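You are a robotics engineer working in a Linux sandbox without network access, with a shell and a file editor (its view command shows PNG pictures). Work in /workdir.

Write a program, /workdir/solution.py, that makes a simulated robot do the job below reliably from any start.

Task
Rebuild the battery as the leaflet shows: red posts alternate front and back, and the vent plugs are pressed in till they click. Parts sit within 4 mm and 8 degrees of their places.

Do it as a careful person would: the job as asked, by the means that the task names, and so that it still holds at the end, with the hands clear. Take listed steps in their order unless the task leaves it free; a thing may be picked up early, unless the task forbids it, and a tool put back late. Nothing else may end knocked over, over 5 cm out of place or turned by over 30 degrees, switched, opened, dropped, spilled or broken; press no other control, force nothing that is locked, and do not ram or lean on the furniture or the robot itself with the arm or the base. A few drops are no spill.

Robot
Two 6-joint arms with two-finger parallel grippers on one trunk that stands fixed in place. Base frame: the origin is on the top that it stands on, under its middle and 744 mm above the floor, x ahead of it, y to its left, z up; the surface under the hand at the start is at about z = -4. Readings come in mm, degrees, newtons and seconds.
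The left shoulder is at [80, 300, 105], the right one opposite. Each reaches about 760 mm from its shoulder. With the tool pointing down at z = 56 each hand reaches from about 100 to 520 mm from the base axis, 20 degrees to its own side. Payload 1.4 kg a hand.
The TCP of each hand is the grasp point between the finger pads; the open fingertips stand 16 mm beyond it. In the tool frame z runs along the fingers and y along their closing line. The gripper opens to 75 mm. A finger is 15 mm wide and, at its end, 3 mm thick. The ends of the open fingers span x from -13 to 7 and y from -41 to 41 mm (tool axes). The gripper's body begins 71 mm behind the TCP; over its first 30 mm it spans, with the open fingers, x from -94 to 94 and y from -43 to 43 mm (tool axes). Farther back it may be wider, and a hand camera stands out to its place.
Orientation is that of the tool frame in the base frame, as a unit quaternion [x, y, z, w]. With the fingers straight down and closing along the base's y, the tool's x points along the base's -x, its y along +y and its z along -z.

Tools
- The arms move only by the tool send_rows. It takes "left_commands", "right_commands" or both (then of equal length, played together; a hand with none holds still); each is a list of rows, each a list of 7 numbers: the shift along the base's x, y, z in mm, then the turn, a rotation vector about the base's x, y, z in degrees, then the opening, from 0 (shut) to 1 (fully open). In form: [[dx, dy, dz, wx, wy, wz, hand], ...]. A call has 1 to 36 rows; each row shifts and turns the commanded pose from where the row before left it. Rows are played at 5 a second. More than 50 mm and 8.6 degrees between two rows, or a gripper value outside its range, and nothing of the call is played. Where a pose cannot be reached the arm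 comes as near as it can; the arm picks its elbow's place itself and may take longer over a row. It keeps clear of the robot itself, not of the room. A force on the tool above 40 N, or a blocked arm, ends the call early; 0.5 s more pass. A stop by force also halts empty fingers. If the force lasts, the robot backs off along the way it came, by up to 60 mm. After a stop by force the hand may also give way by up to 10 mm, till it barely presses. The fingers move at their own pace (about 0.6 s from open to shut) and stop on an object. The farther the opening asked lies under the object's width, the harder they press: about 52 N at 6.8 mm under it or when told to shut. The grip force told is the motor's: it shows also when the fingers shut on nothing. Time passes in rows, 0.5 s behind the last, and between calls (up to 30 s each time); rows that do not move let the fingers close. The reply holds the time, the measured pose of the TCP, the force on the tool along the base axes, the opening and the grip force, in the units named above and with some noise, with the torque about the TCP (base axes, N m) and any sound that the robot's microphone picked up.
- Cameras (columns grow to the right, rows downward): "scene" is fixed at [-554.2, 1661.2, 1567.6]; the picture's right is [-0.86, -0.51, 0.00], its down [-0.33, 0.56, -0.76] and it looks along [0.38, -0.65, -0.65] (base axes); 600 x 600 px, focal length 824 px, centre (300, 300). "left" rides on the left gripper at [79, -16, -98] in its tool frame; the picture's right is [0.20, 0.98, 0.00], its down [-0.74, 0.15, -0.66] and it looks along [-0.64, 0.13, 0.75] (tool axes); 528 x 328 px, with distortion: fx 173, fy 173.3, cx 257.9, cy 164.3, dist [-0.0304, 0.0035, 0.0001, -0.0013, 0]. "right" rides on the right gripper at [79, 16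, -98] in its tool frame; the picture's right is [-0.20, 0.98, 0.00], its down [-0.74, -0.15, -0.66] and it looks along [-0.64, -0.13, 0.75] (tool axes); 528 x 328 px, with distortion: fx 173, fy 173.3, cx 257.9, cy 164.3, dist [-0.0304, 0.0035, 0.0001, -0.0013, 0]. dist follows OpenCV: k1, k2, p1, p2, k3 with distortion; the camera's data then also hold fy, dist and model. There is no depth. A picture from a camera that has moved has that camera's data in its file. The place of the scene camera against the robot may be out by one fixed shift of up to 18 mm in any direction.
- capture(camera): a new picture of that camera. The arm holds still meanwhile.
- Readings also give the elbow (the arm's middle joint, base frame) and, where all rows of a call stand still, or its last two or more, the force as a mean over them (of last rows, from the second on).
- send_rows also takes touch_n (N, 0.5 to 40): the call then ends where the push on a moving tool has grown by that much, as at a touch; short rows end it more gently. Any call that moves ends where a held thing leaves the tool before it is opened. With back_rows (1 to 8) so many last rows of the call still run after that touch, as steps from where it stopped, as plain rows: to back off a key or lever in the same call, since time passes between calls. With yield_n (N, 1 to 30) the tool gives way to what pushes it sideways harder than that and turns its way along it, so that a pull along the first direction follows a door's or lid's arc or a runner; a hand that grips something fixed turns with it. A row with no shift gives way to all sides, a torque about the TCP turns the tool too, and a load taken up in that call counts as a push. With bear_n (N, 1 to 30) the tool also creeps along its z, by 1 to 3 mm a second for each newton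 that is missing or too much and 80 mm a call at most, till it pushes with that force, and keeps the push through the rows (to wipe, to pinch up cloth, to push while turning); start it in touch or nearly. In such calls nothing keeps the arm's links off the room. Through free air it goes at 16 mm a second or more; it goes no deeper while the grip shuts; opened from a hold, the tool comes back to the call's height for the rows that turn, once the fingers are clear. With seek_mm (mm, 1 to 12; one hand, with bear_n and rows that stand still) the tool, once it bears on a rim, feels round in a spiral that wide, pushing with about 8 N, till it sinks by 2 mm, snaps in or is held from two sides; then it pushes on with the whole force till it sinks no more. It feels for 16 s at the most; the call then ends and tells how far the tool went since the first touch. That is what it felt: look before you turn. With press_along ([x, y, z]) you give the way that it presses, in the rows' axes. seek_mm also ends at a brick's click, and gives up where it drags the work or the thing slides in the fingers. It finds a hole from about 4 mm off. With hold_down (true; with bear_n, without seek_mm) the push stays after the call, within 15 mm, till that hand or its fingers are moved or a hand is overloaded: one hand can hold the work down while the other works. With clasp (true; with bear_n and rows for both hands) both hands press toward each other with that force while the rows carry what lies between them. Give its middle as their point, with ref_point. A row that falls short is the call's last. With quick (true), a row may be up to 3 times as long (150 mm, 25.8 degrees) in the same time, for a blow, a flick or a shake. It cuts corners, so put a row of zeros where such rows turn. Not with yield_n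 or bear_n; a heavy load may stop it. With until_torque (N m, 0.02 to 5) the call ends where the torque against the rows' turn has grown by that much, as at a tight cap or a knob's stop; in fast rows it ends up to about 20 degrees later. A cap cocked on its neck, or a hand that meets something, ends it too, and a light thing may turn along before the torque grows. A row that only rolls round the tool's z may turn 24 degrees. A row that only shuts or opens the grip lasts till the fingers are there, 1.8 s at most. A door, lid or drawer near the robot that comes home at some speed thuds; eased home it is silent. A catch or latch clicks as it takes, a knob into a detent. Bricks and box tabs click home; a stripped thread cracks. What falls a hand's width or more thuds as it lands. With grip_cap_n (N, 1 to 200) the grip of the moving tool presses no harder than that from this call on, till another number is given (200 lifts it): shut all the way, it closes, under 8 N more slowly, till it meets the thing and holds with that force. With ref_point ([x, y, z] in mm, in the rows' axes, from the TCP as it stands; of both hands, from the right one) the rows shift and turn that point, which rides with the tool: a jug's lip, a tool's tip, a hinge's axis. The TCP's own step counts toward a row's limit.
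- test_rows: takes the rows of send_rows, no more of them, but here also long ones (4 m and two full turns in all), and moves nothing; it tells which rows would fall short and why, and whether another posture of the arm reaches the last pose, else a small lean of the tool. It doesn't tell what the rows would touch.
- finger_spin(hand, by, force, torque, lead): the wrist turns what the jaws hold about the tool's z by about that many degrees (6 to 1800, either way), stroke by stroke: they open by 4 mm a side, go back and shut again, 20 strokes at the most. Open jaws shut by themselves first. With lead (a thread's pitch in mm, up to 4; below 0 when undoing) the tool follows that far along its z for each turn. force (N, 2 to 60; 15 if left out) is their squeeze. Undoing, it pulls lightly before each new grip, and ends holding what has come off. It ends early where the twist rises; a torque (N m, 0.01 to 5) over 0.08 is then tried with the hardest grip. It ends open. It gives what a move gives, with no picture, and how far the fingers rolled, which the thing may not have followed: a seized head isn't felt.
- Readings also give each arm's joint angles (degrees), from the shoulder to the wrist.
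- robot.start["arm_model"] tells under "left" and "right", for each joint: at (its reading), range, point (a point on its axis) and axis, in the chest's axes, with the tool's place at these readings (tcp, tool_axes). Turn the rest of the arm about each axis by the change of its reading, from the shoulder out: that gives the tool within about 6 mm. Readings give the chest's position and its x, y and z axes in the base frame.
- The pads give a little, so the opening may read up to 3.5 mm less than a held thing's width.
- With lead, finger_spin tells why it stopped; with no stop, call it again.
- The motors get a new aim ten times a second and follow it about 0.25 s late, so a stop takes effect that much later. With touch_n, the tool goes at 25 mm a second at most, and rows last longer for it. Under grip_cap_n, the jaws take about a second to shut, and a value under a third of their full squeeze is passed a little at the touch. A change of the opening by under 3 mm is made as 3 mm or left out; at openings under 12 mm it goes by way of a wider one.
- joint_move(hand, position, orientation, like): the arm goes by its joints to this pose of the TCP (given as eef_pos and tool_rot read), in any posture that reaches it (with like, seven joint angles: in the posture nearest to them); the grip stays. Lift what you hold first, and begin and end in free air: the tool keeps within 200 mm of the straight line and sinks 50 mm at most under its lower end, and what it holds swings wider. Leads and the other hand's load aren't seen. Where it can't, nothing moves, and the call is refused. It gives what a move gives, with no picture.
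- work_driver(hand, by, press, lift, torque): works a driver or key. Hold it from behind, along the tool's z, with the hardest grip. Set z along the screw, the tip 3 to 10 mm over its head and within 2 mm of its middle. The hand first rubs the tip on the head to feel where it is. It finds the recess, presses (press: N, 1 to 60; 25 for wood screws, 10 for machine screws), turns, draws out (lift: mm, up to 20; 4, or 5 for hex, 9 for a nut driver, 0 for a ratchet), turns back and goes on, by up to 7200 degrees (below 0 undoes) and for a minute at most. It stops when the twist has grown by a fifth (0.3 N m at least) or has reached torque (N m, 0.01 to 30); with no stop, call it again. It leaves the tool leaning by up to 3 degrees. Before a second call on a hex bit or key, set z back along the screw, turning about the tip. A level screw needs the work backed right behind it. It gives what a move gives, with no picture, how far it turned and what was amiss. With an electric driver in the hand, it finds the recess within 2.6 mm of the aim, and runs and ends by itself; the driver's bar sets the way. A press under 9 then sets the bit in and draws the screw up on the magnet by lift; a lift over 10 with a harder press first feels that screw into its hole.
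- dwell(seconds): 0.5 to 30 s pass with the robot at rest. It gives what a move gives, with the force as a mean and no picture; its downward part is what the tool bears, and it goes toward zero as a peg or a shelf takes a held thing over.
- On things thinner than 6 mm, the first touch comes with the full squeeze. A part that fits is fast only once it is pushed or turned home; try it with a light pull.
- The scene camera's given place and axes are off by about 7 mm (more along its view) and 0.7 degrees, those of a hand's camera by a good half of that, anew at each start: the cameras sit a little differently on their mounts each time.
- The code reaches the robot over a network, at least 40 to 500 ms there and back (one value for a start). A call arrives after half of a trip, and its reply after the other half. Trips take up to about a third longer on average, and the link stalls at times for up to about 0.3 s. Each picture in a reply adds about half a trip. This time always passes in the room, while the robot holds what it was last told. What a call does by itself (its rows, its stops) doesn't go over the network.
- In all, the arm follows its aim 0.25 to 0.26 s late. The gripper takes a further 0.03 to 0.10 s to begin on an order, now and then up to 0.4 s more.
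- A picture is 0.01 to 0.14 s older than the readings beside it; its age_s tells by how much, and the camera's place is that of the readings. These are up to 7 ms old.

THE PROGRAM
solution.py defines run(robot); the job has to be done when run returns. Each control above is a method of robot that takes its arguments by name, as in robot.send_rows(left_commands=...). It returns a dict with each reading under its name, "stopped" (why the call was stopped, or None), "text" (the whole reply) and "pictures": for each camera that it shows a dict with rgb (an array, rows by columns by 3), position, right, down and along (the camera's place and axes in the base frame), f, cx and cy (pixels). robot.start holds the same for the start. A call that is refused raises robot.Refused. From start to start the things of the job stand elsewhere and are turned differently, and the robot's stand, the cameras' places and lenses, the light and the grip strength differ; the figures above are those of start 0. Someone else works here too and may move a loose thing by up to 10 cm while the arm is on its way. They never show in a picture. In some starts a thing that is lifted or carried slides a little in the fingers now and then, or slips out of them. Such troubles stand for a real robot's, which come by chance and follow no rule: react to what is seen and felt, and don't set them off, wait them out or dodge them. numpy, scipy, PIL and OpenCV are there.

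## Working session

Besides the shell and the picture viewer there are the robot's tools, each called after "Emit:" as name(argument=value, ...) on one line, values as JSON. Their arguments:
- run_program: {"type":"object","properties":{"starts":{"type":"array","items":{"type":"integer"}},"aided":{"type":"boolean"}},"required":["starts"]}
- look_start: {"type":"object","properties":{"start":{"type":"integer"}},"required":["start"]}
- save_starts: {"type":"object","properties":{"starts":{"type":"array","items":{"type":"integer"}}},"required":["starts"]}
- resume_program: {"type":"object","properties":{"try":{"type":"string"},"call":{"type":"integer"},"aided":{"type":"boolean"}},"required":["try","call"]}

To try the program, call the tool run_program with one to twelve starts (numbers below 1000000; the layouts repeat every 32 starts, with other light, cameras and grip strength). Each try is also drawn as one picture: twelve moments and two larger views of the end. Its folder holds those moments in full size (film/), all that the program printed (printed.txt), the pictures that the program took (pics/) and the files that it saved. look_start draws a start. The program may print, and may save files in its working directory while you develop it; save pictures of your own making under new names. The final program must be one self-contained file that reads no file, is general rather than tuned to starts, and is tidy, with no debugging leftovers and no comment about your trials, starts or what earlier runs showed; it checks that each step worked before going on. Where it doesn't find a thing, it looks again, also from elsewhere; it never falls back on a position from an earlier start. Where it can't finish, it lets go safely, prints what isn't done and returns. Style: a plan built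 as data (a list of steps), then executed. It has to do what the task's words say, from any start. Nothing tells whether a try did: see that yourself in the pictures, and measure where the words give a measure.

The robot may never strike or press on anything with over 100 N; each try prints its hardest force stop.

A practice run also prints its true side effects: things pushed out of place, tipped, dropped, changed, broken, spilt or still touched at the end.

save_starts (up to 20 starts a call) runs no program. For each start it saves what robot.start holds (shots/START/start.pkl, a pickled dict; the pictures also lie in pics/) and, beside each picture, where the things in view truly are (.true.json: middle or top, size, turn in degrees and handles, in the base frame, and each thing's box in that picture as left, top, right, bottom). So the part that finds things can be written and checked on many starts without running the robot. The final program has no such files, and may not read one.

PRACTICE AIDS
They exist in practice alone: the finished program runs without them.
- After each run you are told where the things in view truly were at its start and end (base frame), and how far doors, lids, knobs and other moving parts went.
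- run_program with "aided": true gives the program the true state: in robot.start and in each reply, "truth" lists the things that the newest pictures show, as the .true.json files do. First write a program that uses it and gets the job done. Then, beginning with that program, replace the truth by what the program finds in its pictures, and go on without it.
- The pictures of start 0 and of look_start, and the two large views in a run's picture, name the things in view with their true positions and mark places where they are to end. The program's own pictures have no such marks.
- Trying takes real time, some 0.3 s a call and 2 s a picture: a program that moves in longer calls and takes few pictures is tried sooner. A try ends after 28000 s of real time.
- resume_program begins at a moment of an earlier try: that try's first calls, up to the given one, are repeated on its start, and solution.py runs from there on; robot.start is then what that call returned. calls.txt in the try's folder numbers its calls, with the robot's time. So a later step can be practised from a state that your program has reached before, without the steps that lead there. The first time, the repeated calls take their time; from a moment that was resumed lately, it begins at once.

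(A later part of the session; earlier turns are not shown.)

View /workdir/view/a.png

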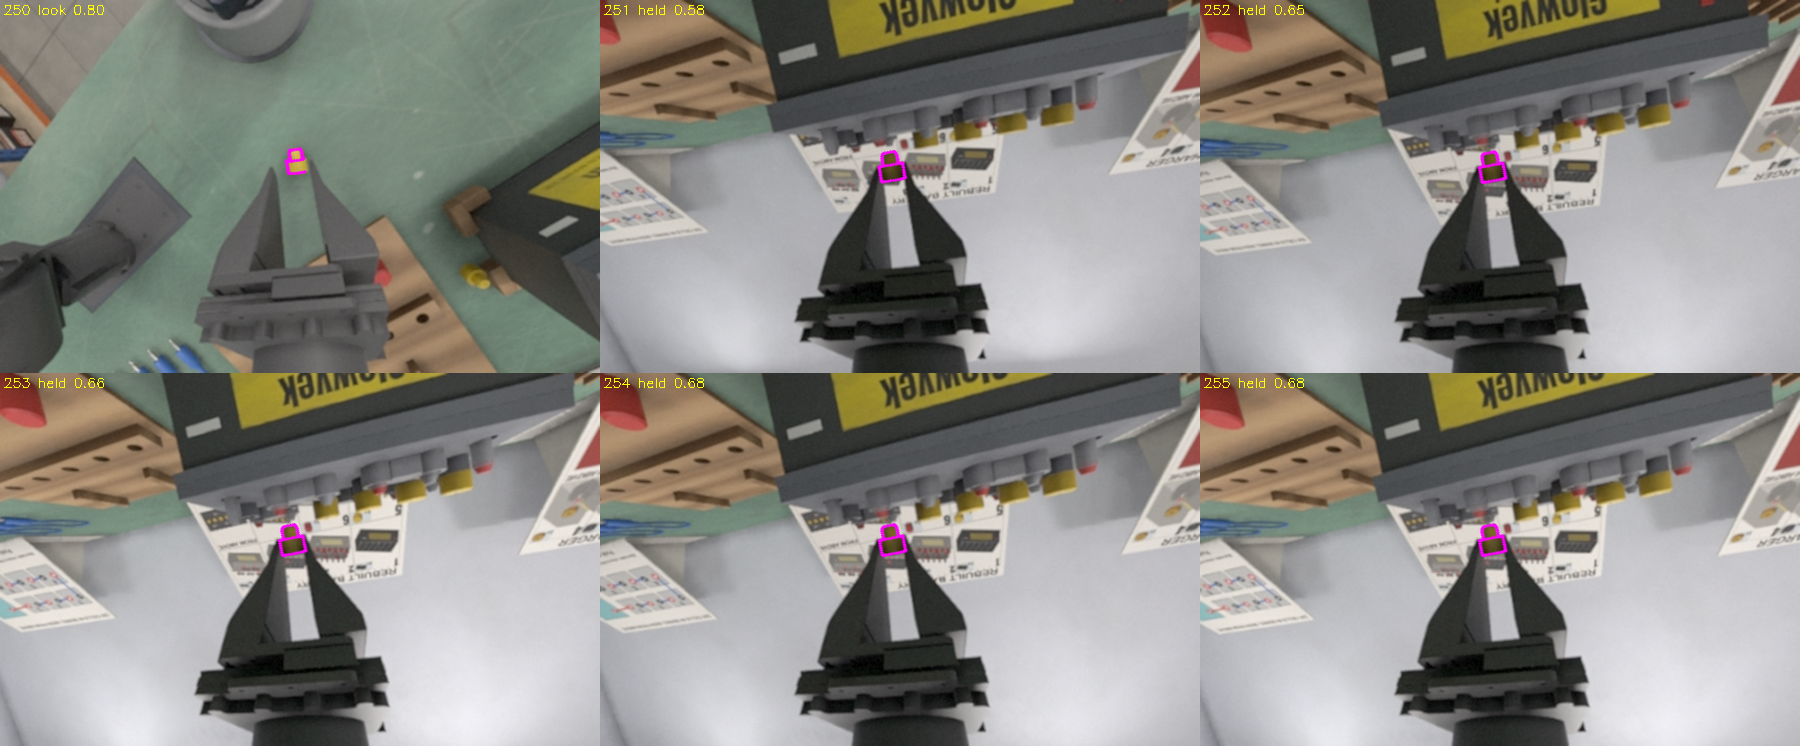

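```bash
cd /workdir/dev; wc -l src/*.py harness.py x6.py; cat src/h_plan.py
```

```text
   179 src/a_geometry.py
   256 src/b_camera.py
   228 src/c_shapes.py
   253 src/d_arm.py
   150 src/e_fit.py
   269 src/f_scene.py
    57 src/g_world.py
   356 src/h_plan.py
    27 src/i_steps.py
   156 src/j_bench.py
   299 src/k_job.py
    46 harness.py
    23 x6.py
  2299 total


# --------------------------------------------------------------------------------------------------
# Choosing grips and routes
# --------------------------------------------------------------------------------------------------


@dataclass(eq=False)
class Grip:
    """A way to hold a part: the tool's pose in the part's axes before and after the fingers shut, and
    the opening before and in the hold. A pack that is held by its posts may slowly droop."""
    tool: np.ndarray
    final: np.ndarray
    opening: float
    width: float
    cost: float
    by_posts: bool


def pinches(point, closings, tilts, depths, width, spare, cost=0.0, lean=0.0, twist=0.0, by_posts=False):
    """Grips at a point of a part. The fingers close along lines of these headings, are tilted so far
    from the part's top and reach so deep beyond the point; the first depth is the best. Shutting them
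    takes out any lean and twists the part."""
    def tool(closing, askew, tilt, depth):
        return pose(turn(2, closing - 90.0) @ turn(0, askew) @ turn(1, tilt) @ TOOL_DOWN, point) @ shift(z=depth - FINGER[0, 0])

    return [Grip(tool(closing + flip, lean, tilt, depth), tool(closing + flip + twist, 0.0, tilt, depth),
                 width + spare, width, cost + 1.5 * rank, by_posts)
            for closing in closings for flip in (0.0, 180.0) for rank, depth in enumerate(depths) for tilt in tilts]


def fan(widest, step):
    return np.arange(-widest, min(widest + 1.0, 180.0), step)


def pack_grips():
    """Grips across a pack's plates and, for one that lies flat, grips from its top to its bottom."""
    grips = pinches((0, 0, 6), [0], fan(60, 10), (8, 3), 23.0, 16.0)
    grips += pinches((0, 0, -22), [0], fan(180, 20), (8,), 23.0, 16.0, 2.0)
    for side in (-1, 1):
        grips += pinches((0, 22 * side, 6), [0], fan(120, 15), (8,), 23.0, 16.0, 2.5)
        face = pose(turn(1, 90.0 * side), (0.0, 0.0, -18.9))
        grips += [replace(grip, tool=face @ grip.tool, final=face @ grip.final)
                  for aside in (-8, 0, 8) for grip in pinches((0, aside, 0), [0], fan(50, 10), (5, 1), 71.8, 3.2, 10.0)]
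    return grips


def post_grips():
    """Grips that hold a pack by one post or both; low down, the fingers may meet the straps first."""
    clear, low, body = [], [], Shape(50.0)
    body.box((-13.5, -40.0, -56.0), (13.5, 40.0, 24.5), ANY)
    for height, cost in ((40, 4.0), (35, 6.0), (45, 5.0)):
        clear += pinches((0, 0, height), [90], fan(150, 10), (10, 7), 59.0, 13.0, cost, by_posts=True)
        for side in (-1, 1):
            for skew in fan(45, 15):
                clear += pinches((0, POST_OFFSET * side, height), [90 + skew], fan(150, 15), (8,), 9.0, 12.0,
                                 cost + 8.0 + abs(skew) / 10, by_posts=True)
    for height in (27, 31, 35):
        low += pinches((0, 0, height), [90], fan(150, 10), (10, 7), 61.5, 10.5, 11.0, by_posts=True)
    return unhindered(body, clear) + unhindered(PACK, low)


def lid_grips():
    grips = pinches((0, 0, 7), [0], fan(50, 10), (3.5, 1.5, -0.5), 46.0, 8.0)
    for x in CELLS[2:4]:
        grips += pinches((x, 0, 7), ROUND[2:7], fan(50, 10), (3.5, 1.5, -0.5), 17.0, 8.0, 2.0)
    return grips


def link_grips():
    grips = pinches((0, 0, 0), [0], fan(180, 10), (4, 1.5, -1), 45.0, 9.0)
    for side in (-1, 1):
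        for top in (0, 180):
            ring = (side * PITCH / 2, 0, 0)
            grips += pinches(ring, [76, 90, 104], top + fan(40, 10), (4, 1.5, -1), 16.0, 9.0, 2.0)
            for twist in (-20, 20):
                grips += pinches(ring, [90 - 1.9 * twist], top + fan(40, 10), (4, 1.5), 16.0, 9.0, 9.0, twist=twist)
            for lean in (-15, 15):
                grips += pinches(ring, [75, 90, 105], top + fan(30, 15), (2, 0), 16.0, 9.0, 9.0, lean)
    return grips


def round_grips(height, depths):
    grips = pinches((0, 0, height), ROUND[:1], fan(180, 7.5), depths, 17.8, 9.0)
    grips += pinches((0, 0, height), ROUND[1:], fan(180, 15), depths, 17.8, 9.0)
    for lean in (-20, 20):
        grips += pinches((0, 0, height), ROUND, fan(180, 15), depths[1:], 17.8, 11.0, 9.0, lean)
    return grips


def unhindered(shape, grips):
    """The grips in which the part itself is not in the gripper's way."""
    hulls = {width: gripper_hull(width + 1.0) for width in {(grip.width + grip.opening) / 2 for grip in grips}}
    return [grip for grip in grips for hull in [hulls[(grip.width + grip.opening) / 2]]
            if (shape.distance(apply(grip.tool, hull[:, :3])) > np.maximum(hull[:, 3] - 6.0, 0.3)).all()]


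ROUND = np.arange(0.0, 180.0, 22.5)
GRIPS = {PACK: unhindered(PACK, pack_grips()) + post_grips(),
         LID: unhindered(LID, lid_grips()), LINK: unhindered(LINK, link_grips()),
         PLUG: round_grips(4.2, (4.5, 2, -0.5)), COVER: round_grips(3.0, (7, 4, 0))}
ANY_TURN = pose(turn(2, np.arange(0.0, 360.0, 22.5)))
SYMMETRIES = {PACK: ANY_TURN[:1], LID: ANY_TURN[::8], PLUG: ANY_TURN, COVER: ANY_TURN,
              LINK: np.vstack([ANY_TURN[::8], ANY_TURN[::8] @ pose(turn(0, 180.0))])}
RELAY_RESTS = {PACK: turn(1, [0, 90, -90]), LID: STANDING, LINK: turn(0, [0, 180, 25, -25, 155, -155]),
               PLUG: turn(0, [0, 90, 115]), COVER: turn(0, [0, 90, 115])}
LIFT = 35.0
STRETCHED = 58.0    # the elbow angle below which the arm is hard to place


def arm_room(world, arm, joints, opening, hull, without):
    """The room that the arm and the hull (points in tool axes, and the room they need) have to spare."""
    tools, balls = arm.tool_at(joints), arm.calibration.links(joints)
    points, outer = apply(tools, hull[:, :3]), np.flatnonzero(hull[:, 3] > 10.0)[::2]
    own = (norm(points[:, outer, None] - balls[:, None, :7:2]).min(2) - np.minimum(hull[outer, 3], 20.0)).min(1) - 35.0
    points, wanted = np.concatenate([points, balls[:, 10:]], 1), np.append(hull[:, 3], [LINK_RADIUS] * (balls.shape[1] - 10))
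    beside = (norm(points[..., :2] - arm_base(arm.hand)[:2] * [1, -1]) - wanted).min(1) - 52.0
    return np.min([world.room(points, wanted, without), own, beside, 0.5 * body_margin(arm.hand, joints, opening) - 4.5], 0)


def posture_costs(arm, tools, tops, openings):
    """How awkward it is to hold the tool so and to raise it to the tops; infinite where that can't be done."""
    tilt, margin = angle_between(tools[..., :3, 2], -UP), np.full(tools.shape[:-2], 8.0)
    able, openings = (tilt < 76.0) & (np.abs(tools[..., 2, 1]) < 0.72), np.broadcast_to(openings, tilt.shape)
    costs = (tilt / 25.0) ** 2
    for poses in (tools, tops):
        joints = arm.joints_for(poses[able])
        margin[able] = np.min([joint_margin(joints), fold_margin(arm.hand, joints, openings[able]), margin[able]], 0)
        costs[able] += (np.maximum(STRETCHED - joints[:, 2], 0.0) / 20.0) ** 2
        able &= margin > 1.5
    return np.where(able, costs + 0.25 * (8.0 - margin), np.inf)


def crowding_costs(world, arm, tools, tops, openings, without):
    """How tight it is for the gripper at these poses and on its way to the tops; infinite where it won't fit."""
    room, ways = np.full(len(tools), 10.0), difference(tops, tools) if len(tools) else None
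    for opening in set(openings):
        hull = gripper_hull(opening)
        for share in (0.0, 0.3, 1.0):
            free = np.flatnonzero(np.equal(openings, opening) & (room > -world.SQUEEZE))
            for batch in (free[k:k + 200] for k in range(0, len(free), 200)):
                joints = arm.joints_for(nudged(tools[batch], share * ways[batch]))
                room[batch] = np.minimum(room[batch], arm_room(world, arm, joints, opening, hull, without))
    return np.where(room > -world.SQUEEZE, 4.0 / (1.0 + np.maximum(room, 0.0)) - 5.0 * np.minimum(room, 0.0), np.inf)


@dataclass
class Move:
    """One part taken from where it is to a goal, in one grip. It enters the goal over the last entry mm.
    While it is off the ground, origin is where it came from."""
    cost: float
    thing: Thing
    arm: Arm
    grip: Grip
    goal: np.ndarray
    entry: float
    origin: np.ndarray = None


class Planner:
    """Finds the moves that are open for one thing."""

    def __init__(self, world, arms, thing, ignored=(), by_posts=False):
        self.world, self.thing, self.without, self.starts = world, thing, (thing, *ignored), []
        every = np.array([grip for grip in GRIPS[thing.shape] if grip.by_posts == by_posts])
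        poses, openings = thing.pose @ np.array([grip.tool for grip in every]), np.array([grip.opening for grip in every])
        for arm in arms:
            able = np.isfinite(posture_costs(arm, poses, poses, openings))
            if able.any():
                self._add_starts(arm, every[able], poses[able], openings[able])

    def _add_starts(self, arm, grips, tools, openings):
        tops = arm.eased(lifted(tools, LIFT), openings, 1.6)
        costs = posture_costs(arm, tools, tops, openings) + 0.1 * norm(difference(tops, lifted(tools, LIFT)))
        costs += [grip.cost for grip in grips]
        for hand, tool in self.thing.failures:
            steps = difference(tools, tool)
            costs += 1.0 + 8.0 * (hand == arm.hand) * ramp(-norm(steps[:, 3:]) - norm(steps[:, :3]), -50.0, -5.0)
        able = np.isfinite(costs)
        costs[able] += crowding_costs(self.world, arm, tools[able], tops[able], openings[able], self.without)
        able = costs < costs.min() + 18.0
        if able.any():
            self.starts.append((arm, grips[able], costs[able]))

    def moves(self, goals, entry, checks):
        """The best move of each arm to each of these poses, best first."""
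        found = []
        for arm, grips, start_costs in self.starts:
            finals = np.array([grip.final for grip in grips])
            short = release_height(self.thing.shape, finals, entry)
            rises, widths = np.maximum(entry + 14.0 - short, 25.0), np.array([grip.width + 5.0 for grip in grips])
            start_costs = start_costs + np.where(short < 42.0, 0.05 * short, np.inf)
            for batch in np.array_split(goals, len(goals) * len(grips) // 8000 + 1):
                tools = lifted(batch[:, None] @ finals, short)
                tops = lifted(tools, rises)
                costs = start_costs + (2.0 if entry else 1.0) * posture_costs(arm, tools, tops, widths)
                goal, grip = np.nonzero(np.isfinite(costs) & (np.argsort(np.argsort(costs, 1), 1) < checks))
                costs = costs[goal, grip] + crowding_costs(self.world, arm, tools[goal, grip], tops[goal, grip], widths[grip],
                                                           self.without)
                for k in set(goal[np.isfinite(costs)]):
                    best = np.argmin(np.where(goal == k, costs, np.inf))
                    found.append(Move(costs[best], self.thing, arm, grips[grip[best]], batch[k], entry))
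        return sorted(found, key=lambda move: move.cost)


def release_height(shape, grips, entry):
    """How far above its seat a part is let go: the fingers don't fit into a cell beside a pack."""
    tips = apply(grips, [(x, 0.0, FINGER[0, 0]) for x in FINGER[0, 1:3]])[..., 2].min(-1)
    return np.maximum(PACK_DEPTH + 2.5 - tips, 0.0) * (shape is PACK and entry > 0)


def elbow_room(world, thing, points):
    """How far points on the bench (... x 3) are from everything but the thing."""
    room = world.distance(points).astype(float)
    for other in world.things:
        if other is not thing:
            local = apply(inv(other.pose), points + 9.0 * UP)
            room = np.minimum(room, norm(local - np.clip(local, other.shape.low, other.shape.high)))
    return room


def resting_poses(world, thing, rest, near, count=8):
    """Poses in which the thing can be put down on the bare bench in this way, on a few spots near a point."""
    spots = np.mgrid[130:480:20, -520:640:20, 0:1].reshape(3, -1).T.astype(float)
    spots = spots[np.min([norm(spots - arm_base(hand) * [1, 1, 0]) for hand in SIDE], 0) > 170.0]
    room = elbow_room(world, thing, spots)
    costs, found = np.where(room > thing.shape.high[:2].min() + 14.0, norm(spots - near) - 4.0 * room, np.inf), []
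    turns, outline = turn(2, np.arange(0.0, 360.0, 30.0)) @ rest, lattice(thing.shape.low, thing.shape.high, 20.0)
    while len(found) < count and np.isfinite(costs.min()):
        spot = spots[np.argmin(costs)]
        poses = pose(turns, spot - UP * (thing.shape.edges[:, :3] @ rest[2]).min())
        poses = poses[elbow_room(world, thing, apply(poses, outline) * [1, 1, 0]).min(1) > 12.0]
        found += [poses] * bool(len(poses))
        costs[norm(spots - spot) < (70.0 if len(poses) else 25.0)] = np.inf
    return np.vstack(found + [np.zeros((0, 4, 4))])


def tilt_to_go(shape, rot):
    tilt = angle_between(rot[:3, 2], UP)
    return min(tilt, 180.0 - tilt) if shape is LINK else tilt


def relays(world, planner, seat):
    """A few good moves that put the thing down on the bench, no further from upright than it is now.
    A small part that is let go aslant tips onto its nearest face."""
    thing = planner.thing
    for rest in RELAY_RESTS[thing.shape]:
        if tilt_to_go(thing.shape, rest) < tilt_to_go(thing.shape, thing.pose) + (55.0 if thing.shape is PACK else 10.0):
            moves = planner.moves(resting_poses(world, thing, rest, 0.7 * seat[:3, 3] + 0.3 * thing.place), 0.0, 6)
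            for _ in range(8):
                if moves:
                    yield moves[0]
                    steps = difference(np.array([move.goal for move in moves]), moves[0].goal)
                    moves = [move for move, step in zip(moves, steps) if norm(step * [1, 1, 1, 2, 2, 2]) > 110.0]


def resting_place(world, move, goal, detour):
    """Where the arm can put its part down as it now sits in the fingers, upright if it can.
    Any other place than the goal costs the detour."""
    planner, grip = Planner(world, [], move.thing), replace(move.grip, final=inv(move.arm.held))
    planner.starts.append((move.arm, np.array([grip]), np.zeros(1)))
    others = np.vstack([resting_poses(world, move.thing, rest, goal[:3, 3], 12) for rest in (np.eye(3), goal[:3, :3])])
    options = [(each.cost + 0.25 * tilt_to_go(move.thing.shape, each.goal) + extra, each.goal)
               for goals, extra in ((goal[None], 0.0), (others, detour)) for each in planner.moves(goals, 0.0, 1)]
    return min(options, key=lambda option: option[0])[1] if options else goal


def onward_cost(world, arms, relay, seats, entry):
    """What it will cost to take a part on to its seat from where this move leaves it."""
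    left, place = Thing(relay.thing.shape, relay.goal), relay.goal[:3, 3]
    tilt = tilt_to_go(left.shape, left.pose)
    if left.shape is PACK and tilt > 45.0:
        upright = resting_poses(world, relay.thing, np.eye(3), place, 3)
        costs = [9.0 + move.cost for move in Planner(world, arms, left, [relay.thing], True).moves(upright, 0.0, 3)]
    else:
        costs = [move.cost for move in Planner(world, arms, left, [relay.thing]).moves(seats, entry, 100 // len(seats))]
    return min(costs + [30.0 + 0.3 * tilt + 0.05 * norm(place - seats[0, :3, 3])])


def next_move(world, arms, things, seat, entry):
    """The move that takes one of the things to the seat, or else one after which it can be gripped anew."""
    shape = things[0].shape
    seats, planners, best, total = seat @ SYMMETRIES[shape], [], None, np.inf
    for thing in things:
        if total > 7.0:
            planners.append(Planner(world, arms, thing))
            for move in planners[-1].moves(seats, entry, 300 // len(seats))[:1]:
                if move.cost < total:
                    best, total = move, move.cost
    if total > 18.0 and shape is PACK:
        planners += [Planner(world, arms, thing, by_posts=True) for thing in things]
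    for planner in planners:
        for move in relays(world, planner, seat) if total > 12.0 and planner.starts else ():
            if move.cost + 9.0 < total:
                cost = move.cost + 3.0 + onward_cost(world, arms, move, seats, entry)
                if cost < total:
                    best, total = move, cost
    return best


def visible_share(arm, tool, thing, others):
    """How much of the thing's near side the camera sees from this pose of the tool."""
    eye, skin = (tool @ arm.calibration.mount)[:3, 3], thing.shape.skin[::len(thing.shape.skin) // 60 + 1]
    points = apply(thing.pose, skin[:, :3])
    points = np.vstack([eye, points[np.sum((eye - points) * (skin[:, 3:6] @ thing.pose[:3, :3].T), 1) > 0.0]])
    hidden = np.zeros(len(points) - 1, bool)
    for other in [Thing(gripper_shape(arm.opening), tool), *others]:
        if norm(other.place - thing.place) < 250.0:
            local = apply(inv(other.pose), points)
            hidden |= other.shape.hides(local[0], local[1:])
    end_on = ramp(abs(unit(eye - thing.place) @ thing.pose[:3, 2]), 0.0, 0.75) if thing.shape is COVER else 1.0
    return (1.0 - hidden.mean()) * end_on


def viewpoint(world, arm, thing, wished):
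    """A pose of the tool from which the camera sees the thing well: the wished one if that will do."""
    others = [other for other in world.things if other is not thing]
    best, least = wished, 40.0 * (0.7 - visible_share(arm, wished, thing, others))
    if least > 0.0:
        rots = (turn(2, np.arange(0.0, 360.0, 30.0))[:, None] @ turn(1, [0.0, 25.0, -25.0]) @ TOOL_DOWN).reshape(-1, 3, 3)
        tools = arm.eased(np.vstack([pose(rots, wished[:3, 3] + height * UP) for height in (10.0, 90.0)]), arm.opening, 2.0)
        costs = 0.3 * posture_costs(arm, tools, tools, arm.opening) + 0.01 * norm(difference(tools, wished))
        costs += crowding_costs(world, arm, tools, lifted(tools, -8.0), [arm.opening] * len(tools), ())
        for tool, cost in zip(tools[costs < 12.0], costs[costs < 12.0]):
            cost += 40.0 * (0.7 - visible_share(arm, tool, thing, others))
            if cost < least:
                best, least = tool, cost
    return best


def route(world, arm, end, hull, without):
    """A path from where the arm is to these joint readings, raised as far as it takes to keep clear."""
    hull, opening = hull + [0.0, 0.0, 0.0, 10.0], max(arm.opening, arm.width)

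    def leg(*stops):
        path = np.vstack([joint_line(a, b, 16.0) for a, b in zip(stops, stops[1:])])
        unfolded = 12.0 * fold_margin(arm.hand, path, opening) - 15.0
        room = np.minimum(arm_room(world, arm, path, opening, hull, without), unfolded)
        return len(path) + 0.15 * np.sum((10.0 - room) ** 2), list(stops)

    def higher(joints, height):
        return np.clip(arm.near(lifted(arm.tool_at(joints), height)), JOINT_LOW, JOINT_HIGH) if height else joints

    def climb(joints, share):
        options = (higher(joints, height) for height in (0.0, 45.0, 100.0))
        return [leg(joints, via, via + share * (HIGH - via) * [0, 1, 1, 1, 1, 0]) for via in options]

    best = (np.inf, None)
    for share in (0.0, 0.3, 0.6, 1.0):
        descents = climb(end, share)
        for up, first in climb(arm.aim, share):
            for down, last in descents:
                if up + down + len(joint_line(first[-1], last[-1], 16.0)) < best[0]:
                    best = min(best, (up + down + leg(first[-1], last[-1])[0], first + last[::-1]), key=lambda each: each[0])
    stops = best[1]
    return np.vstack([joint_line(a, b) for a, b in zip(stops, stops[1:]) if norm(a - b) > 0.2] + [end])
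```

```bash
cd /workdir/dev; cat src/k_job.py
```

```text
# --------------------------------------------------------------------------------------------------
# Handling the parts
# --------------------------------------------------------------------------------------------------

ATTEMPTS, SURVEYS = 18, 3
MASSES = {PACK: 0.5, LID: 0.1}
PUSHES = {PLUG: 36.0, COVER: 24.0}
TAPS = {PACK: 5, LID: 6, LINK: 6, PLUG: 12, COVER: 8}


def inspect(bench, arm, thing):
    """The thing as a close look shows it, with a low score if it isn't there."""
    views, others, lean = [bench.look(arm)], bench.others(thing), 1.0 + 40.0 / thing.shape.radius
    seen = search(thing, views, [3.0, 3.0, 0.8, lean, lean, 4.0], others, starts=4)
    seen.score *= min(1.0, 0.3 + colour_match(seen, views, others))
    trace(' look', seen.score, difference(seen.pose, thing.pose), miss(seen)); snap('look', views[0], [seen])  #DEV
    return right_way_up(seen, views, others)


def approach(bench, move):
    """Goes over the part and corrects its pose; tells whether the move still suits it."""
    arm, thing = move.arm, move.thing
    bench.park(but=arm)
    arm.opening, arm.bias = move.grip.opening, np.zeros(6)
    above = lifted(thing.pose @ move.grip.tool, LIFT)
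    outlook = viewpoint(bench.world, arm, thing, above)
    bench.travel(arm, arm.near(outlook))
    seen = inspect(bench, arm, thing)
    if seen.score < SURE:
        raise Mishap("it is not where it was")
    moved = norm(apply(settled(seen), thing.shape.skin[:, :3]) - apply(thing.pose, thing.shape.skin[:, :3])).max()
    thing.pose = settled(seen)
    bench.replanning = moved > (14.0 if bench.replanning else 6.0)
    if not bench.replanning and outlook is not above:
        bench.travel(arm, arm.near(lifted(thing.pose @ move.grip.tool, LIFT)))
    return not bench.replanning


def grasp(move):
    arm, tool = move.arm, move.thing.pose @ move.grip.tool
    arm.settle(lifted(tool, 20.0), min(1.5, 0.2 * (move.grip.opening - move.grip.width)))
    if norm(arm.miss[:3] * [1, 1, 0.6]) > 6.0:
        raise Mishap("the hand is held up above it")
    arm.creep(tool, 6.0)
    trace(' at grasp', -arm.miss)  #DEV
    for gain, tolerance in ((0.7, 1.5), (0.4, 3.0)):
        if tolerance < norm(arm.miss[:3]) < 13.0:
            arm.learn(gain)
            arm.creep(tool, 6.0)
            trace(' at grasp', -arm.miss)  #DEV
    if norm(difference(arm.tool, tool)[:3]) > 4.5:
        raise Mishap("the fingers don't get round it")
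    arm.grip(0.0)
    trace(' width', arm.width, -arm.miss, arm.robot.last[arm.hand + '_grip_force'])  #DEV
    if not -4.0 < arm.width - move.grip.width < 2.5:
        raise Mishap("the fingers did not close on it")
    arm.held, arm.clicked = inv(arm.tool) @ tool @ inv(move.grip.final), False


def let_go(arm, spare, rise):
    arm.load = 0.0
    arm.grip(arm.width + spare)
    arm.bias = np.zeros(6)
    arm.play(arm.line(lifted(arm.target, rise), 12.0))


def swung_poses(move):
    """How a pack may sit in the fingers that hold its posts: turned between them, and round a single post."""
    pivot, held = shift(z=5.0), move.arm.held
    turns = [(swing, spin) for swing in fan(36, 12) for spin in fan(60 * (move.grip.width < 20.0), 20)]
    return [pivot @ pose(turn(1, swing) @ from_rotvec(spin * held[:3, 2])) @ inv(pivot) @ held
            for swing, spin in sorted(turns, key=norm)]


def measure_held(bench, move, doubt):
    """Takes a picture and corrects how the part sits in the fingers; returns the picture."""
    arm, thing = move.arm, move.thing
    view = bench.look(arm)
    tool, unmasked = arm.tool_at(view.joints), copy(view)
    unmasked.clear, others = np.ones_like(view.clear), [Thing(gripper_shape(arm.width), tool), *bench.others(thing)]
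    spread = np.kron(np.eye(2), tool[:3, :3]) @ np.diag([1.5, 1.5, 1.5, 1.5, 6.0 if move.grip.by_posts else 2.5, 2.5])
    seen = search(Thing(thing.shape, tool @ arm.held), [unmasked], doubt * spread, others)
    for held in swung_poses(move) if move.grip.by_posts else [arm.held]:
        if seen.score < 0.47 + 0.1 * move.grip.by_posts:
            again = search(Thing(thing.shape, tool @ held), [unmasked], 2.5 * spread, others, starts=8 - 7 * move.grip.by_posts)
            seen = max(seen, again, key=lambda each: each.score)
    trace(' held', seen.score, difference(inv(tool) @ seen.pose, arm.held), miss(seen), arm.width); snap('held', unmasked, [seen])  #DEV
    if seen.score < 0.47:
        raise Mishap("it doesn't sit right in the fingers")
    arm.held, thing.pose = inv(tool) @ seen.pose, seen.pose
    return view


def sighted_goal(bench, view, move):
    """The move's goal, corrected by where this view shows the battery."""
    base = [thing for thing in bench.fixed if thing.shape in (CASE, LID)][-1]
    spread = [2.5, 2.5, 1.5, 0.5, 0.5, 1.0] if base.shape is LID else [2.0, 2.0, 0.3, 0.2, 0.2, 0.6]
    seen = fit(base, [view], spread, bench.others(base))
    trace(' base', seen.score, difference(seen.pose, base.pose))  #DEV
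    return pose(turn(2, difference(seen.pose, base.pose)[5]) @ move.goal[:3, :3], (seen.pose @ inv(base.pose) @ move.goal)[:3, 3])


def lower(move, tool):
    """Lowers the held part into its seat and pushes it home; tells whether it went in."""
    arm, shape, entry = move.arm, move.thing.shape, move.entry
    arm.settle(lifted(tool, entry + 6.0), 0.8)
    for height in [entry - 10.0] * (entry > 20.0) + [release_height(shape, inv(arm.held), entry) - 1.0]:
        arm.creep(lifted(tool, height), 3.0 if height > entry - 30.0 else 8.0)
        trace(' lowered', height, difference(arm.tool @ arm.held, lifted(tool, height) @ arm.held))  #DEV
        if (arm.tool @ arm.held - arm.target @ arm.held)[2, 3] > min(0.5 * entry, 6.0) + 4.0 * (shape is COVER):
            return False
    if shape in PUSHES and not arm.clicked:
        arm.press(PUSHES[shape])
    return arm.clicked or shape is not PLUG


def likeliest_offset(caught, spacing):
    """Where a seat most likely is, from where it was sighted, given the offsets at which the part caught on its rim."""
    grid = np.mgrid[-4:4.1:0.25, -4:4.1:0.25].reshape(2, -1).T
    odds = np.exp(-0.25 * norm(grid) ** 2)
    for offset in caught:
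        odds *= 1.0 - 0.8 * np.exp(-0.6 * norm(grid - offset / spacing) ** 2)
    return spacing * grid[np.argmax(odds)]


def insert(bench, move):
    """Takes the held part to its seat and sets it in, aiming anew where it catches. The height at which
    a small part catches also tells by how much the camera misjudged its distance."""
    arm, shape, entry = move.arm, move.thing.shape, move.entry
    bench.travel(arm, arm.near(lifted(move.goal @ inv(arm.held), entry + 18.0)), move)
    goal, caught, misjudged = move.goal, [], np.zeros(2)
    for _ in range(TAPS[shape]):
        arm.settle(lifted(goal @ inv(arm.held), entry + 10.0), 2.5)
        view = measure_held(bench, move, 0.4 if caught else 0.8)
        goal, aim = sighted_goal(bench, view, move), likeliest_offset(caught, 1.1 + 0.02 * entry) - misjudged
        if lower(move, shift(*aim) @ goal @ inv(arm.held)):
            move.thing.pose = move.goal
            return
        reached, sight = (arm.tool @ arm.held - goal)[:3, 3], move.thing.place - view.pose[:3, 3]
        if shape is PLUG and reached[2] > 3.0:
            misjudged = np.clip(entry - 1.0 - reached[2], -2.0, 3.5) * sight[:2] / min(sight[2], -70.0)
        caught.append((aim + reached[:2]) / 2 + misjudged)
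        trace(' caught', aim, reached, misjudged)  #DEV
    raise Mishap("it doesn't go in")


def in_seat(thing, seat):
    steps = difference(thing.pose, seat @ SYMMETRIES[thing.shape])
    turned = norm(steps[:, 3:5]) + np.abs(steps[:, 5]) * (thing.shape not in (PLUG, COVER))
    return norm(steps[0, :2]) < 3.2 and -6.0 < steps[0, 2] < 2.8 and turned.min() < 8.0


def check_seat(bench, move):
    """Looks at the part that was just set in, and notes where it truly is; a tight one needs time to sink."""
    thing = move.thing
    for _ in range(3):
        view = bench.look(move.arm)
        goal = sighted_goal(bench, view, move)
        seen = search(Thing(thing.shape, goal), [view], [1.2, 1.2, 3.0, 2.0, 2.0, 2.0], bench.others(thing), starts=4)
        trace(' after', seen.score, difference(seen.pose, goal), miss(thing), move.arm.clicked); snap('after', view, [seen])  #DEV
        thing.pose = move.goal @ inv(goal) @ seen.pose
        if seen.score > SURE and in_seat(thing, move.goal):
            return
        move.arm.play([move.arm.aim] * 12)
    if seen.score < SURE:
        bench.forget(thing)
        raise Mishap("it is not where it was put")


def put_down(bench, move, goal):
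    """Sets the held part on the bench, and lets the bench take its weight."""
    arm = move.arm
    for _ in range(3):
        goal = resting_place(bench.world, move, goal, 6.0) if move.grip.by_posts else goal
        tool = goal @ inv(arm.held)
        above = lifted(tool, max(25.0, (DROOP + 15.0) * move.grip.by_posts - tool[2, 3]))
        bench.travel(arm, arm.near(above), move)
        arm.settle(above, 5.0)
        with suppress(Mishap):
            measure_held(bench, move, 1.0)
        if norm(difference(above @ arm.held, goal)[3:]) < 8.0 + 0.1 * tilt_to_go(move.thing.shape, goal):
            break
    arm.play(arm.line(lifted(goal @ inv(arm.held), 15.0), 12.0))
    for arm.load in sorted({arm.load, 0.3 * arm.load}, reverse=True):
        arm.creep(lifted(goal @ inv(arm.held), -1.0), 4.0)
    move.thing.pose = goal
    trace(' put down', -arm.miss, miss(move.thing))  #DEV


def carry(bench, move):
    """Takes the part to its goal and lets it go there."""
    arm, thing = move.arm, move.thing
    grasp(move)
    arm.load, move.origin = MASSES.get(thing.shape, 0.0), move.goal if move.grip.by_posts else thing.pose
    path = arm.line(lifted(arm.target, LIFT), 10.0)
    arm.play(np.vstack([path, path[-1]]))
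    if arm.load:
        measure_held(bench, move, 1.0)
    if move.entry:
        insert(bench, move)
    else:
        put_down(bench, move, move.goal)
    move.origin = None
    let_go(arm, 6.0 if move.entry else move.grip.opening - arm.width, max(LIFT, move.entry - 30.0))
    if move.entry and not arm.clicked:
        check_seat(bench, move)
    elif not move.entry and thing.shape is not PACK and tilt_to_go(thing.shape, move.goal) > 1.0:
        bench.forget(thing)
        bench.unclear = thing.place


def recover(bench):
    """After a mishap: puts back what the hand still carries, lets go and withdraws the hand."""
    move = bench.unfinished
    if move:
        arm, origin, move.origin = move.arm, move.origin, None
        arm.regain_command()
        if arm.holding and origin is not None:
            arm.play(arm.line(lifted(arm.target, 25.0), 12.0))
            put_down(bench, move, resting_place(bench.world, move, origin, -6.0))
        else:
            bench.unclear = arm.tool[:3, 3]
            if norm(bench.unclear[:2] - move.thing.place[:2]) > 100.0 and origin is not None:
                bench.forget(move.thing)
        let_go(arm, 8.0 * arm.holding, LIFT)
        bench.unfinished = None


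def advance(bench, step, surveys):
    """Makes one move toward the step's end; tells whether there was one to make."""
    seat = bench.case.pose @ step.seat
    bench.expected = Thing(step.shape, seat)
    parts = [thing for thing in bench.loose(step.shape) if len(thing.failures) < 4 + 2 * surveys and (surveys or thing.score > CERTAIN)]
    parts.sort(key=lambda thing: (len(thing.failures), norm(thing.place - seat[:3, 3])))
    move = parts and next_move(bench.world, bench.arms, parts, seat, step.entry)
    if move:
        bench.unfinished, tool = move, move.thing.pose @ move.grip.tool
        trace('==', step.name, move.arm.hand, move.thing.place, 'w%d' % move.grip.width, 'tilt %d>%d' % (angle_between(tool[:3, 2], -UP), angle_between((move.goal @ move.grip.final)[:3, 2], -UP)), move.cost, 'SEAT' if move.entry else 'posts' if move.grip.by_posts else 'relay', 'part %d>%d' % (angle_between(move.thing.pose[:3, 2], UP), angle_between(move.goal[:3, 2], UP)))  #DEV
        move.thing.failures.append((move.arm.hand, tool))
        if approach(bench, move):
            carry(bench, move)
        move.thing.failures.pop()
        bench.unfinished = None
    return bool(move)


def seated_part(bench, step):
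    """The part that sits in the step's seat as it should, if any."""
    if bench.fixed and (not step.clicks or any(arm.clicked for arm in bench.arms)):
        return next((thing for thing in bench.loose(step.shape) if in_seat(thing, bench.case.pose @ step.seat)), None)
    return None


def carry_out(bench, step):
    """Works at one step of the plan; tells whether its part is in its seat in the end."""
    surveys = 0
    for arm in bench.arms:
        arm.clicked = False
    for _ in range(ATTEMPTS):
        try:
            recover(bench)
            if bench.unclear is not None:
                bench.look_around(bench.unclear)
                bench.unclear = None
            part = seated_part(bench, step)
            if part:
                part.pose = bench.case.pose @ step.seat
                bench.fixed.append(part)
                return True
            if not (bench.fixed and advance(bench, step, surveys)):
                surveys += 1
                if surveys > SURVEYS:
                    break
                bench.survey()
        except (Mishap, bench.robot.Refused, np.linalg.LinAlgError) as mishap:
            print(f"{step.name}: {mishap}")
            trace('MISHAP', mishap)  #DEV
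    return False


def withdraw(bench):
    """Empties the hands and takes them clear of the work."""
    for _ in range(3):
        with suppress(Mishap, bench.robot.Refused):
            recover(bench)
            if bench.world:
                bench.park()
            return


def run(robot):
    bench, plan = Bench(robot), build_plan()
    while plan and carry_out(bench, plan[0]):
        trace('DONE', plan[0].name); dump(bench)  #DEV
        plan.pop(0)
    withdraw(bench)
    print("Not done: " + ", ".join(step.name for step in plan) if plan else "The battery is rebuilt.")
```

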